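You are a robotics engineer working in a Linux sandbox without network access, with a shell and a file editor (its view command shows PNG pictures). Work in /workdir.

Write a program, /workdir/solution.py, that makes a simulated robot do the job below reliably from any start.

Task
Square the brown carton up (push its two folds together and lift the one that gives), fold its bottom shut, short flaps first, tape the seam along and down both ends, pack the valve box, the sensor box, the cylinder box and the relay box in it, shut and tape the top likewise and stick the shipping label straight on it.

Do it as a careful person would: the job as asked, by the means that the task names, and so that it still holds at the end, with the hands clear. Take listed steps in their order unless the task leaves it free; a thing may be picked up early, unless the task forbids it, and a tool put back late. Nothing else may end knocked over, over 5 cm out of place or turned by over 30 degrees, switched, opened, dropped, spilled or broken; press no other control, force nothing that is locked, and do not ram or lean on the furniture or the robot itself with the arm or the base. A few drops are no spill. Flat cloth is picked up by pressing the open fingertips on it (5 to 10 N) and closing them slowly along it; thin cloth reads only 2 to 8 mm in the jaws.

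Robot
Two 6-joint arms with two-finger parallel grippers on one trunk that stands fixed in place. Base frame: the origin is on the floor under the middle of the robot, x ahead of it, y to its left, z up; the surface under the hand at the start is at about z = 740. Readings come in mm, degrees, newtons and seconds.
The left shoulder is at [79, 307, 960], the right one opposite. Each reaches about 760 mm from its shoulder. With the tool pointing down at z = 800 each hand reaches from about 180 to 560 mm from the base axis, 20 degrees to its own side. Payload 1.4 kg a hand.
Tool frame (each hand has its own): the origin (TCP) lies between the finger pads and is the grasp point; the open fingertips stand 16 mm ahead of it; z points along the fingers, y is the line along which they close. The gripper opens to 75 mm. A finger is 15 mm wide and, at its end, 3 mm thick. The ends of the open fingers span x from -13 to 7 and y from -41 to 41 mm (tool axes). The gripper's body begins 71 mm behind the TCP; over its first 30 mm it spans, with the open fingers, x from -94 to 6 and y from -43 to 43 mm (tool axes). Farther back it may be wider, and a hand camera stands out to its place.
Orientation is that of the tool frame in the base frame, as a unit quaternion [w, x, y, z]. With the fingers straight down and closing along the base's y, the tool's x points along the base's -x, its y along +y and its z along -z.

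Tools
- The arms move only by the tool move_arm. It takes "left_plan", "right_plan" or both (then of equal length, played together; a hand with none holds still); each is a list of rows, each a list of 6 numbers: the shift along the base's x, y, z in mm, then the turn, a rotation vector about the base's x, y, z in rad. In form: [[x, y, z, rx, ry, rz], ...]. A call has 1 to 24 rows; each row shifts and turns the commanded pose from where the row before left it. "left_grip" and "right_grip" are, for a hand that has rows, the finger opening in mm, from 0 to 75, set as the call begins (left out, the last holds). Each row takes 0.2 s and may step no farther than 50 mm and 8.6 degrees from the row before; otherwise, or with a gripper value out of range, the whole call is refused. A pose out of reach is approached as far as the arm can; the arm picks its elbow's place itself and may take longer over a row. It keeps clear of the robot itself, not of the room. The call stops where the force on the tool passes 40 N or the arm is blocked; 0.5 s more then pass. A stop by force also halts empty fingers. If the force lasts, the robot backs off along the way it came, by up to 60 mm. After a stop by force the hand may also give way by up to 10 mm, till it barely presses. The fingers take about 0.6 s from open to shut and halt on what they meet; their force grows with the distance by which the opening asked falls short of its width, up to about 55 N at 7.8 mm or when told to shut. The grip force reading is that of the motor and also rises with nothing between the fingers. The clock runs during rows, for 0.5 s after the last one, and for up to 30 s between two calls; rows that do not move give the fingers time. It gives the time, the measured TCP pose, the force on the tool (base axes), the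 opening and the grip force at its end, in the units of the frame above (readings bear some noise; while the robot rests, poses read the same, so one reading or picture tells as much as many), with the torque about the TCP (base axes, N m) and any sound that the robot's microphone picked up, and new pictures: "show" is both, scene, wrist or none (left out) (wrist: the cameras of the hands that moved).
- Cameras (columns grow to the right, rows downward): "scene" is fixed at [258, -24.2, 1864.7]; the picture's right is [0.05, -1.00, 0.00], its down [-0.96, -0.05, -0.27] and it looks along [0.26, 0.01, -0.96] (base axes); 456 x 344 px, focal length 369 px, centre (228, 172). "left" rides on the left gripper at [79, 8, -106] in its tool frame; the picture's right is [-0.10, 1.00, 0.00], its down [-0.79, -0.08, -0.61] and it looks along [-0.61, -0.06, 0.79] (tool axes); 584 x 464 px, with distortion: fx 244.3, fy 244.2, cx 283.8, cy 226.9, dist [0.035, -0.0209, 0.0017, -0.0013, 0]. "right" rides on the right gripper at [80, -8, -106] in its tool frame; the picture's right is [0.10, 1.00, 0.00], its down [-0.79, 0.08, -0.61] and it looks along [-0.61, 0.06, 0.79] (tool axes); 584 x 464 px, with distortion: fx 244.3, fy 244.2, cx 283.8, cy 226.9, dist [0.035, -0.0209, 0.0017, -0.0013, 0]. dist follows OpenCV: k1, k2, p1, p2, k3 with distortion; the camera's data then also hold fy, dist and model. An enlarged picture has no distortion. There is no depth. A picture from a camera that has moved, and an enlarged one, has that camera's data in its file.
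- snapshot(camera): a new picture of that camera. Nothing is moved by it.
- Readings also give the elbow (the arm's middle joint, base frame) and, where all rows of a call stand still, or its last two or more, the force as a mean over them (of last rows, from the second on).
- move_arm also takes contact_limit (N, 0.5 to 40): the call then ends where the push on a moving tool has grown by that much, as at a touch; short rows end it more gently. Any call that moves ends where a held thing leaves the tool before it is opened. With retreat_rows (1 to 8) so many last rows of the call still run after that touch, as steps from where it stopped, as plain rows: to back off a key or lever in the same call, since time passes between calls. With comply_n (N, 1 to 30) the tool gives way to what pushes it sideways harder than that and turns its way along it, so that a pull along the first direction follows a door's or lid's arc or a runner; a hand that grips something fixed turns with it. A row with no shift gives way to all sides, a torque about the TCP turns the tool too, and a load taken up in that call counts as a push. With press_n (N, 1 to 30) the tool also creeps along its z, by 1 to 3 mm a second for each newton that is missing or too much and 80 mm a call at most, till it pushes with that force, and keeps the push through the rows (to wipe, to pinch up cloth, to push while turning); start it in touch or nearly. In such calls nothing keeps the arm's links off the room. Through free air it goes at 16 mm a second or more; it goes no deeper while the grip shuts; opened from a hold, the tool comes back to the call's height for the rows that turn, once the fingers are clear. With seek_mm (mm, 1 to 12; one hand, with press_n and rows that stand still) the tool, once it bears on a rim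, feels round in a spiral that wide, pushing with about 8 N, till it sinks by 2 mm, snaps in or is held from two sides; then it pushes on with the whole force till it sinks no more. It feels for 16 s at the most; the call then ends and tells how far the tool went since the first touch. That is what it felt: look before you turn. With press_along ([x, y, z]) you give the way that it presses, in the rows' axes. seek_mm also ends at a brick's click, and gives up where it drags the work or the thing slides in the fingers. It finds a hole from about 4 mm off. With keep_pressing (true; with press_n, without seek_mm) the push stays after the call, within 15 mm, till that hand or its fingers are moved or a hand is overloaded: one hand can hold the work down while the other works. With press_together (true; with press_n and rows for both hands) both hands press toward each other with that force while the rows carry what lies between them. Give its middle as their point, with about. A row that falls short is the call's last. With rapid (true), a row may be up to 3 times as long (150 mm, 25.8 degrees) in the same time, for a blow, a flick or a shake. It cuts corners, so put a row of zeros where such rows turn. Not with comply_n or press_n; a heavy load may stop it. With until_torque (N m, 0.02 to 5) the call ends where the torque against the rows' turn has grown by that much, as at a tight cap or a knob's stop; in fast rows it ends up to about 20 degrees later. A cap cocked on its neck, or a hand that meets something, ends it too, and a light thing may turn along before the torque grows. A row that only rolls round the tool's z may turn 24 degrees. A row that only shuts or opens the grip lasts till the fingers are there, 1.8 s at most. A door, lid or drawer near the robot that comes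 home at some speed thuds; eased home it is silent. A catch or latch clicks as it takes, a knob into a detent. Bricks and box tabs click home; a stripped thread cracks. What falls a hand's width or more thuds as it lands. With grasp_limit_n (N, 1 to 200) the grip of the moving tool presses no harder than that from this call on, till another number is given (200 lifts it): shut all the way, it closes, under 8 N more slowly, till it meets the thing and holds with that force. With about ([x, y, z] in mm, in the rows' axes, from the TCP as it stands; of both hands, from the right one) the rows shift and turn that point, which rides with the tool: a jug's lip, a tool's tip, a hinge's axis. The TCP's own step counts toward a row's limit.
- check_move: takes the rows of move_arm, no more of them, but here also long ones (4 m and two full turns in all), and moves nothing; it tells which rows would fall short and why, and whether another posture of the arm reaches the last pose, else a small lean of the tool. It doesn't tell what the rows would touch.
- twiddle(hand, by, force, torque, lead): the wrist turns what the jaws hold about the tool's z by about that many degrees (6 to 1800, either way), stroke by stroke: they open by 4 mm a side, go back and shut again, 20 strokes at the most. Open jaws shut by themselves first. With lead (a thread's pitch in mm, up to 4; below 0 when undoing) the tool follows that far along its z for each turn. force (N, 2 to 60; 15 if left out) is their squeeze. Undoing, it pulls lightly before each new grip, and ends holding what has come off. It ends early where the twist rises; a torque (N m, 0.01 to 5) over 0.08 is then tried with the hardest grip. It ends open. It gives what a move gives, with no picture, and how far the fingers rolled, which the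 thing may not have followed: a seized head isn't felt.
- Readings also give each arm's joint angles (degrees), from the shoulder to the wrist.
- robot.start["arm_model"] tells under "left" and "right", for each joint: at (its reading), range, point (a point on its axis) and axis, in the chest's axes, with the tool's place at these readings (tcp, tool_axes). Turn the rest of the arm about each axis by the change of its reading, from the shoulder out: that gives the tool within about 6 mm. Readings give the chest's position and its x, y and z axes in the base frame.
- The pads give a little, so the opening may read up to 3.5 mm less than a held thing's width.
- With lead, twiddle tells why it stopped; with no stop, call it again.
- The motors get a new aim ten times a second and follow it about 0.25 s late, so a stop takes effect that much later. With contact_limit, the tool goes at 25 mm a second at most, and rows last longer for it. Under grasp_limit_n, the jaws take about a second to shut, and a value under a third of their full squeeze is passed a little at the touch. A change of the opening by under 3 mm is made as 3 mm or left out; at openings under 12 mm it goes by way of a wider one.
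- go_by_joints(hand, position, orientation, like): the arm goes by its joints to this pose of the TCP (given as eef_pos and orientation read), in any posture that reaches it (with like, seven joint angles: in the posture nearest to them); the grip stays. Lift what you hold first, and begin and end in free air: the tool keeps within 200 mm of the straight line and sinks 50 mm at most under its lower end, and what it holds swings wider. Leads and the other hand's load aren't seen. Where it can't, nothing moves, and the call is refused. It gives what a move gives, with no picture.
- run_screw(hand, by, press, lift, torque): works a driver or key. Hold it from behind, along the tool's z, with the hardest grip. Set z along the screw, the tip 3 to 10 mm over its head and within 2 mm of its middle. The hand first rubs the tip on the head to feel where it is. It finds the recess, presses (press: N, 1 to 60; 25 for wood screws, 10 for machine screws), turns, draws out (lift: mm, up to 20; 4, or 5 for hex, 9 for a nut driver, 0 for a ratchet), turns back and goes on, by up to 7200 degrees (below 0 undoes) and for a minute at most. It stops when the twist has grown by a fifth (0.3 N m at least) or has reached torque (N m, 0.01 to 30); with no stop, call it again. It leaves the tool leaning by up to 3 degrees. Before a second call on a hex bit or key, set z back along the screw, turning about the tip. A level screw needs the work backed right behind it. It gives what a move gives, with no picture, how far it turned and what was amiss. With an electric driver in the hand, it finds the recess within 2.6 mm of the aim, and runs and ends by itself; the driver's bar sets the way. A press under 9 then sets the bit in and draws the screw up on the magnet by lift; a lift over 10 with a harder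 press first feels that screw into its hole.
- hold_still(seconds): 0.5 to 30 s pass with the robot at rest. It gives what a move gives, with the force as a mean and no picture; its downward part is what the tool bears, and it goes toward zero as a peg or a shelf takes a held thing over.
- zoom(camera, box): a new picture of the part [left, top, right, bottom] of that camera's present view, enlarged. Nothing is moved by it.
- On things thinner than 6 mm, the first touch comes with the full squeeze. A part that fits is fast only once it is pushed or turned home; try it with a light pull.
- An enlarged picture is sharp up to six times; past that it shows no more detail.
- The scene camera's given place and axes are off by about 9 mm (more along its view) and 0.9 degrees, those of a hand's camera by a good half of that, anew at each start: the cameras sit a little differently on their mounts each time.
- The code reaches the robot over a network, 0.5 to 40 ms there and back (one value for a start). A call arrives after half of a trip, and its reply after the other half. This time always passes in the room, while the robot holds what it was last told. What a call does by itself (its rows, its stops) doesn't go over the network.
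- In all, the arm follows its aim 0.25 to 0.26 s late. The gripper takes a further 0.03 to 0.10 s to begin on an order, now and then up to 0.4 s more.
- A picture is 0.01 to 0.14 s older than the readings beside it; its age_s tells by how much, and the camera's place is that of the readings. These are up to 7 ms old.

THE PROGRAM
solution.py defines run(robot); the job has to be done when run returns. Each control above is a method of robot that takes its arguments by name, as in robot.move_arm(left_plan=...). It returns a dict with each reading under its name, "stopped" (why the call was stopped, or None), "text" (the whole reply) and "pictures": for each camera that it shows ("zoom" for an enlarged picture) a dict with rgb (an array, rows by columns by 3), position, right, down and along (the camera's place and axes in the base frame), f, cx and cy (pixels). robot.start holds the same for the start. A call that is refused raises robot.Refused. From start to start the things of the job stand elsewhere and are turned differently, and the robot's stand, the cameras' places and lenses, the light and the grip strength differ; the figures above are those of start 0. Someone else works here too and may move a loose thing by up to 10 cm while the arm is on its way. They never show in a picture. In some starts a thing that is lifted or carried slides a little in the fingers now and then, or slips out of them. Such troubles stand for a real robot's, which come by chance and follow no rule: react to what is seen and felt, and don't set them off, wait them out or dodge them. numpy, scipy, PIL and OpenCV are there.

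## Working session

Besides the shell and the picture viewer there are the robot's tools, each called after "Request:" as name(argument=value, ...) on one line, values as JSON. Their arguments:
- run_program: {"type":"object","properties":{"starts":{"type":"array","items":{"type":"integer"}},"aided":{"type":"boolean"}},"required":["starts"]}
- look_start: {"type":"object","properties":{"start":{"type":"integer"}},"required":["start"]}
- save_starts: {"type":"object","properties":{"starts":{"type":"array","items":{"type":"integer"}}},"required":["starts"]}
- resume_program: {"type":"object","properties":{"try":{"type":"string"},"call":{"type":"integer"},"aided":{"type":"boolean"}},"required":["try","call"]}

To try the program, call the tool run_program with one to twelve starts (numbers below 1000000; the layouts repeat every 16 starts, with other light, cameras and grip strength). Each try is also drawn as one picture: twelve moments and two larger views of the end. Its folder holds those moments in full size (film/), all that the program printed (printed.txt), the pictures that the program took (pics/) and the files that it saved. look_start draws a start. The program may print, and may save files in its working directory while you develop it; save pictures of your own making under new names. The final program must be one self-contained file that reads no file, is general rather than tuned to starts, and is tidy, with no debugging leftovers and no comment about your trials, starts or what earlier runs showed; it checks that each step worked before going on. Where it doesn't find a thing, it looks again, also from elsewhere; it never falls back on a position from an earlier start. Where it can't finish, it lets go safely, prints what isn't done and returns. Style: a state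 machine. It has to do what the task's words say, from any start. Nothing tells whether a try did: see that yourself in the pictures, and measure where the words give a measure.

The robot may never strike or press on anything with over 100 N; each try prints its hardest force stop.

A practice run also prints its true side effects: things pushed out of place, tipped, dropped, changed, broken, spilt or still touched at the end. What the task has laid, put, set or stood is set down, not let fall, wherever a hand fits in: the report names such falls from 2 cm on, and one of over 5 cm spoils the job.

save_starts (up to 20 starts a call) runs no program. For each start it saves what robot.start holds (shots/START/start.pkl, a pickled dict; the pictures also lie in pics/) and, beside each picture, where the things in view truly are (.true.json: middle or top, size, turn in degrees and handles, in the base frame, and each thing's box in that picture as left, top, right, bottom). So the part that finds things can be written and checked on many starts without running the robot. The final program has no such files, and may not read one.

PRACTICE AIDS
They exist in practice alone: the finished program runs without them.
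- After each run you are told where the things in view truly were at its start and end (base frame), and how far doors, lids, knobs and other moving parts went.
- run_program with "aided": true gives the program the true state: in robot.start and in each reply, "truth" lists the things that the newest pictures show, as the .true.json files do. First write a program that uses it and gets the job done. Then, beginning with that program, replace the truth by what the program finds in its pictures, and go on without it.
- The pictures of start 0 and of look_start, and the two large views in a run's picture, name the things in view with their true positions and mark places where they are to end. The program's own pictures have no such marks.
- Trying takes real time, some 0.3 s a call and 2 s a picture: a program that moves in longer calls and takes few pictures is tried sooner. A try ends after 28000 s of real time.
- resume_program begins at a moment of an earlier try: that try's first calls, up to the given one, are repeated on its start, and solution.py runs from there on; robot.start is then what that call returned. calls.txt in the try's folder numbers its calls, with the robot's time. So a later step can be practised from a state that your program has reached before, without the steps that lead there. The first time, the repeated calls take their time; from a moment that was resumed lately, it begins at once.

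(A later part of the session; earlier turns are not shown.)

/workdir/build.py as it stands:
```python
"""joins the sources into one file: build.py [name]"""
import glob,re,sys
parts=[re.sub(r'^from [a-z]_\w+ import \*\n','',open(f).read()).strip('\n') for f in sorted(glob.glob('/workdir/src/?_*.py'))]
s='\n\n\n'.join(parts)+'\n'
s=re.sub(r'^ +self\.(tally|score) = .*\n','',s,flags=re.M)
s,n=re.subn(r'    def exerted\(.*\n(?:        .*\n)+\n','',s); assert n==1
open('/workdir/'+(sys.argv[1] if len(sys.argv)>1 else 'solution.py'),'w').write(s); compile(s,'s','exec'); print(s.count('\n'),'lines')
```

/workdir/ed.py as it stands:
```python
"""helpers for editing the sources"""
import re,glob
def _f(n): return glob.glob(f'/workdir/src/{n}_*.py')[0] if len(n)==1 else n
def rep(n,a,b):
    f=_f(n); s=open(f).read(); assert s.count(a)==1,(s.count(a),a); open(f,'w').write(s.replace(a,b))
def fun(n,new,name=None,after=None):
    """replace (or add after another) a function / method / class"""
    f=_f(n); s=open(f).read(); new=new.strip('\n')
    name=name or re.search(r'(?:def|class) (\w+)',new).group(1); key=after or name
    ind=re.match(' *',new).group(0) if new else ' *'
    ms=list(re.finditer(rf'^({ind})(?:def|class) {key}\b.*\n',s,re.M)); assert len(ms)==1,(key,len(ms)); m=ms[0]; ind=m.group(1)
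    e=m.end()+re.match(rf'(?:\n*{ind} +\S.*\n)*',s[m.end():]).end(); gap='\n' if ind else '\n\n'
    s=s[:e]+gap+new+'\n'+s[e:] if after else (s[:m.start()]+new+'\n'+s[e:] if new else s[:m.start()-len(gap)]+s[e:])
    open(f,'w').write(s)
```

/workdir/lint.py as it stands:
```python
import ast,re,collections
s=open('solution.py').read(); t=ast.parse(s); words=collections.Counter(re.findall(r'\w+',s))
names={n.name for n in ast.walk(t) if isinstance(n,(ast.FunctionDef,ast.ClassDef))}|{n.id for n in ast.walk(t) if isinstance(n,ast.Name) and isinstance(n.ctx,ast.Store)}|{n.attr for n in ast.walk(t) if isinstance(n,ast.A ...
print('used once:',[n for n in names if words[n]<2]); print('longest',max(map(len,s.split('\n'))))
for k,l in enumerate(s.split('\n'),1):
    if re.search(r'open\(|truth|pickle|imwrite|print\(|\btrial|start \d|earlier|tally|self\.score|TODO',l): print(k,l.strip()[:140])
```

View /workdir/v/a.png

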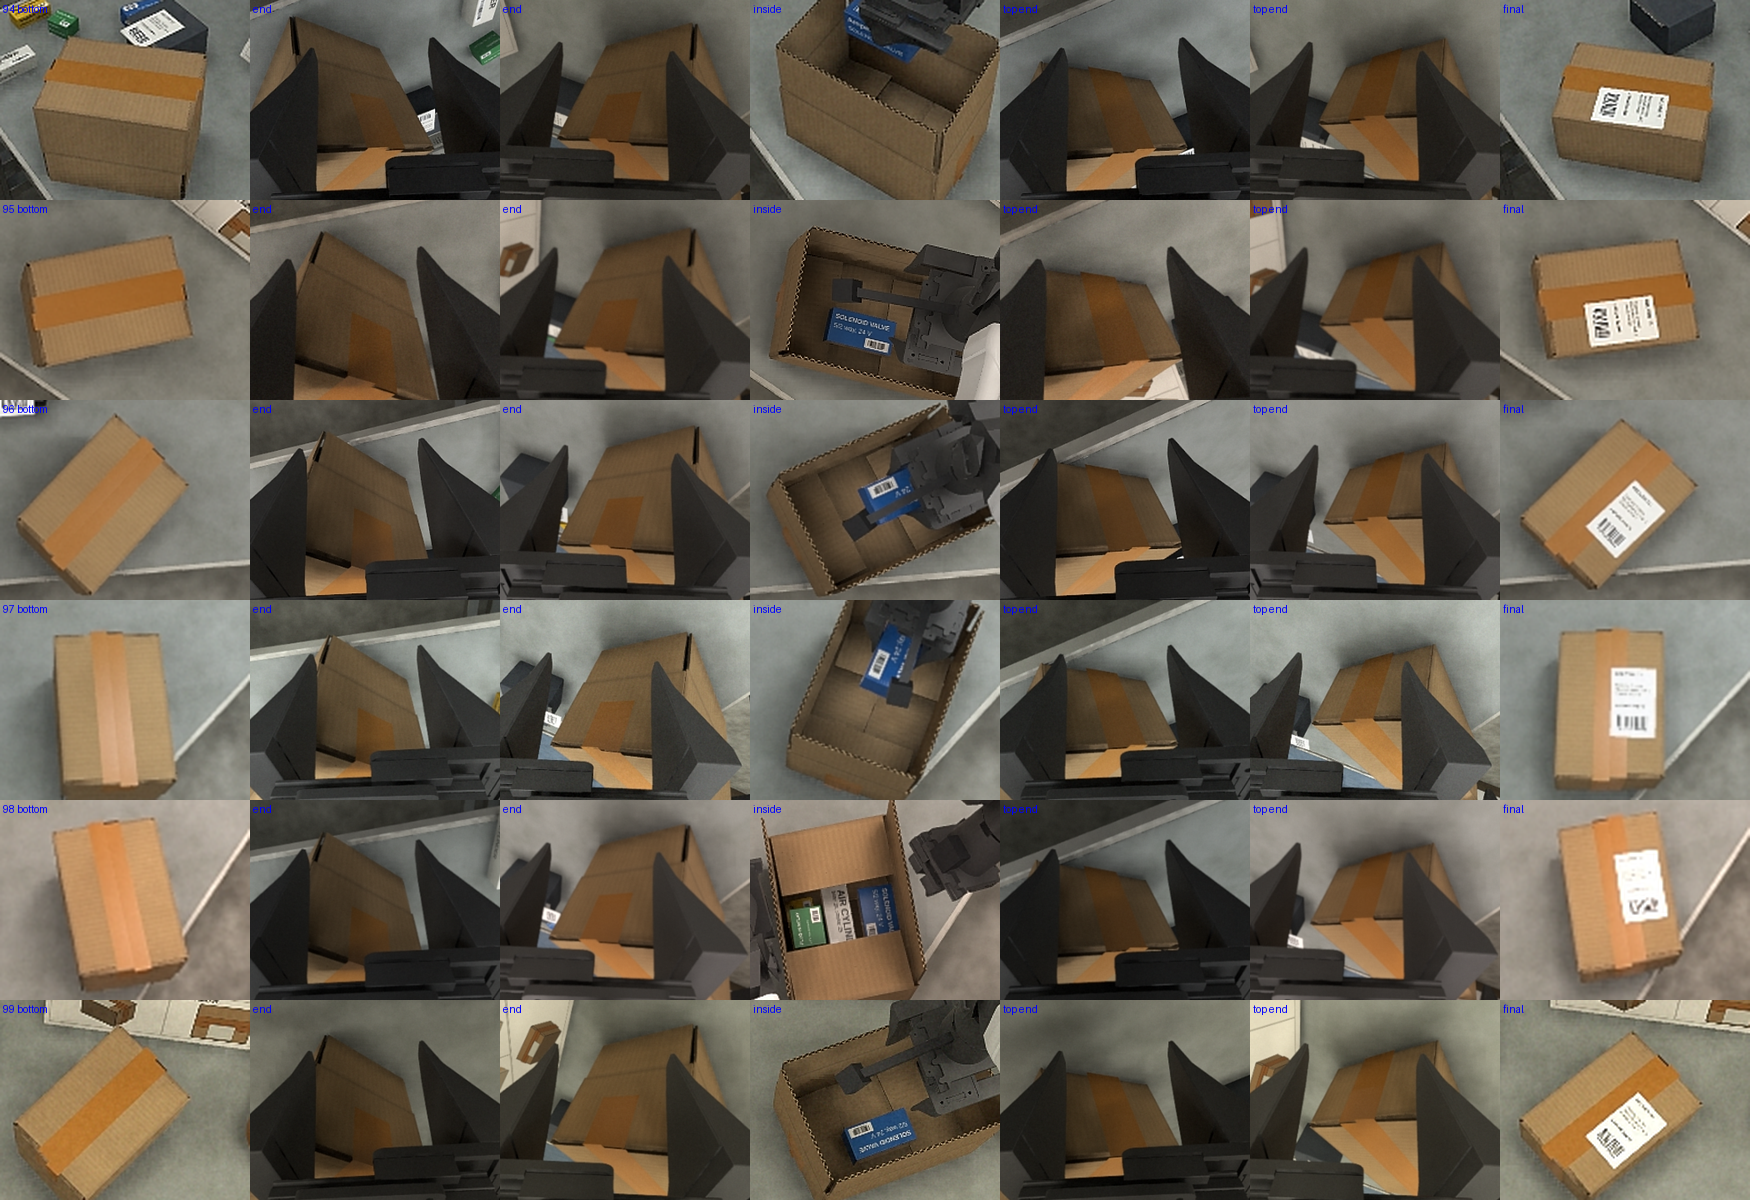

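View /workdir/v/b.png

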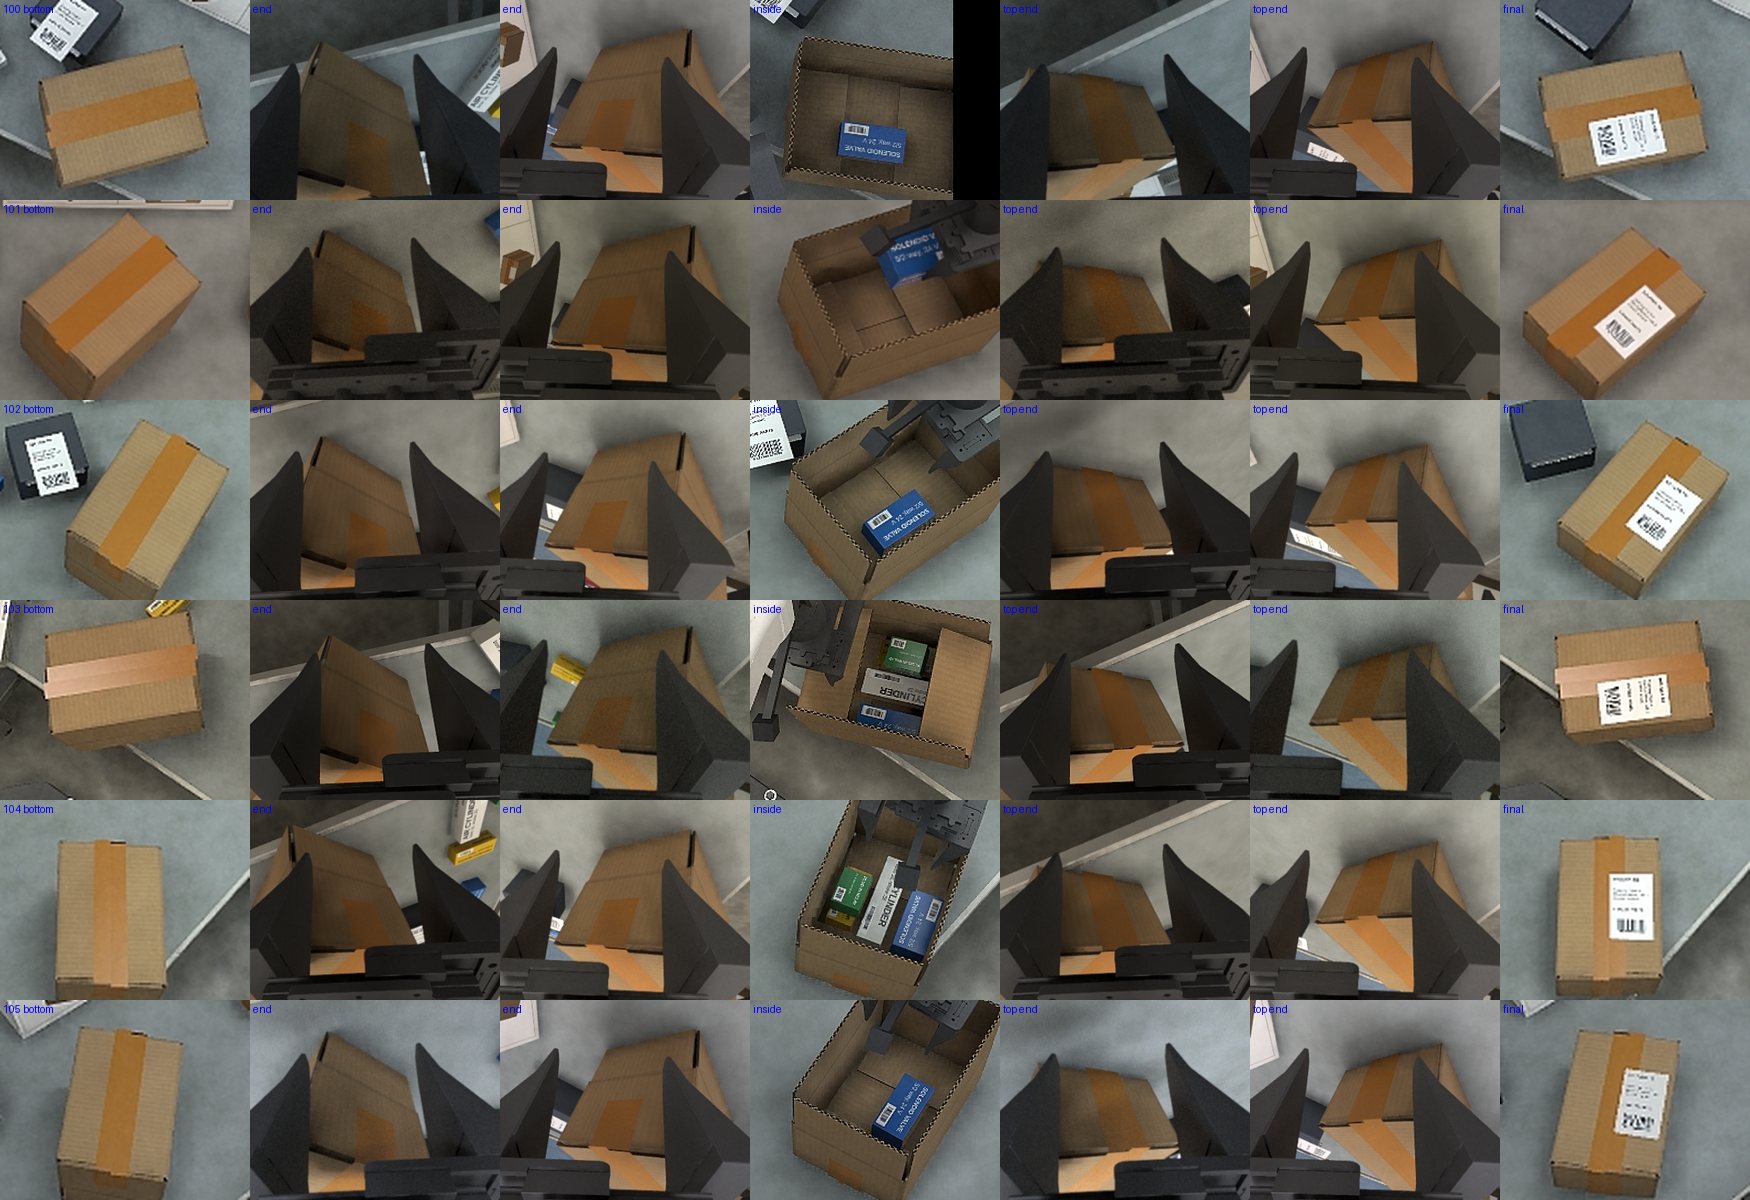

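```bash
cd /workdir && rm -f v/a.png && ./py - <<'E'
import glob,os
from PIL import Image,ImageDraw
num=lambda f:int(os.path.basename(f).split('_')[0])
o=Image.new('RGB',(4*320,3*260))
for k,s in enumerate(range(94,106)):
    P=sorted(glob.glob(f'runs/116_start{s}/pics/*.png'),key=num); K=''.join(os.path.basename(f).split('_')[1][0] for f in P)
    i=K.rindex('zrzrzrzlrs'); i=K.rindex('zl',0,i)
    im=Image.open(P[i-1]).convert('RGB').crop((140,110,440,354)).resize((320,260)); ImageDraw.Draw(im).text((3,3),f'{s} {os.path.basename(P[i-1])}',fill=(255,255,0)); o.paste(im,(k%4*320,k//4*260))
o.save('v/a.png')
E
sed -n 1,22p solution.py; echo ...; grep -n -i "truth\|open(\|pickle\|imwrite\|\.save\|debug\|TODO\|trial\|start [0-9]\|sleep" solution.py; cp solution.py good_116.py; cmp solution.py runs/116_start94/solution.py && echo "solution.py is the tested file"
```

```text
"""Squares a flat carton up, shuts and tapes its bottom, packs four boxes in it, shuts and tapes its top and labels it.

Arms drives the soft arms, World holds what is known of the things, Mover keeps the arms clear of them and Eyes finds them
in the pictures. Job, at the end of the file, is the state machine:

survey -> slide -> square -> stand -> [fold_short_flaps -> crease -> fold_long_flaps -> fetch_gun -> tape -> check_tape]
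-> turn_over -> pack -> [the same for the top] -> return_gun -> peel_label -> stick_label -> check_label

A state whose check fails raises Trouble; the hands are then freed, the things are found afresh and the state is tried again.
"""
import contextlib
import copy
import functools
import itertools
from collections import Counter
from typing import Callable, NamedTuple

import cv2
import numpy as np
from scipy import ndimage
from scipy.linalg import block_diag
from scipy.spatial import ConvexHull
...
solution.py is the tested file
```

View /workdir/v/a.png

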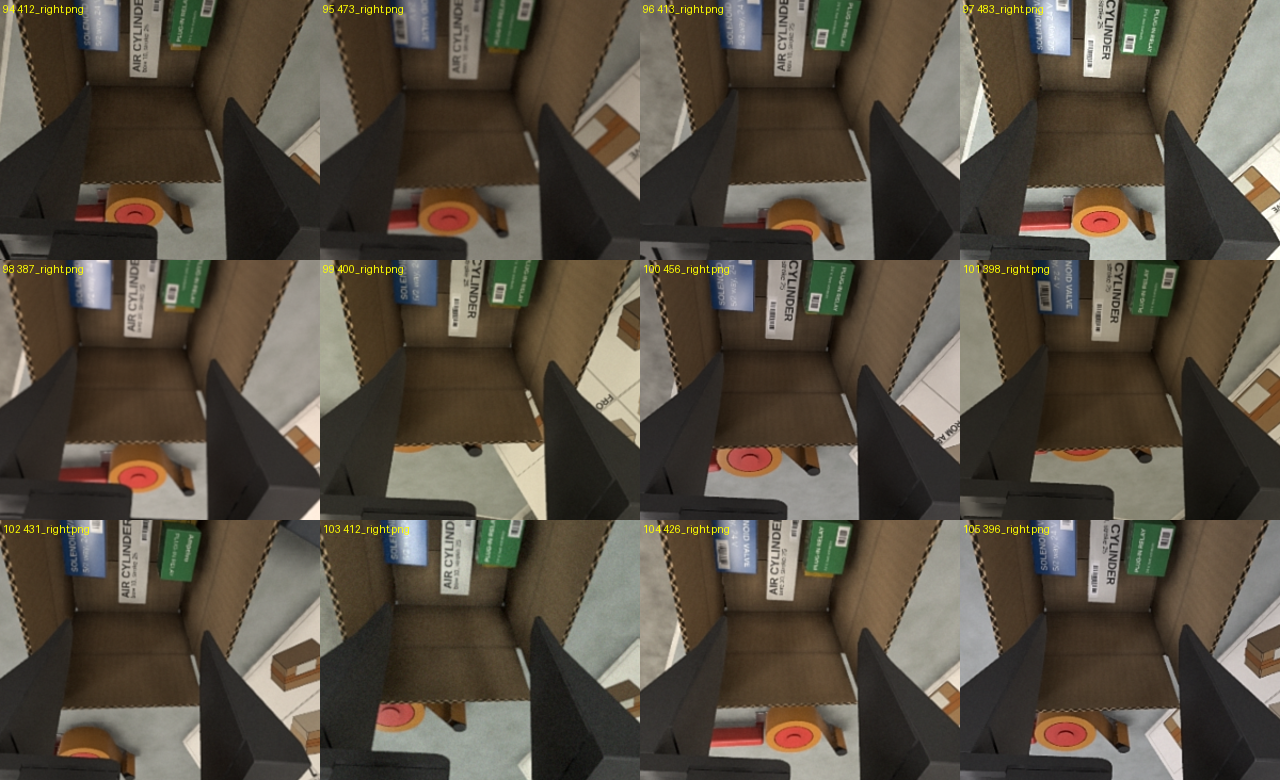

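```bash
cd /workdir && ./py - <<'E'
from ed import *
rep('a','-> return_gun -> peel_label -> stick_label -> check_label','-> peel_label -> stick_label -> press_label -> check_label -> return_gun')
E
./py build.py && ./py lint.py && diff solution.py good_116.py; cp solution.py cand_117.py
```

```text
2610 lines
used once: []
longest 167
2070 print(f"{step[0]}: {trouble}")
2083 print("not done: " + ", ".join(missing) if missing else "all done")
7c7
< -> turn_over -> pack -> [the same for the top] -> peel_label -> stick_label -> press_label -> check_label -> return_gun
---
> -> turn_over -> pack -> [the same for the top] -> return_gun -> peel_label -> stick_label -> check_label
```

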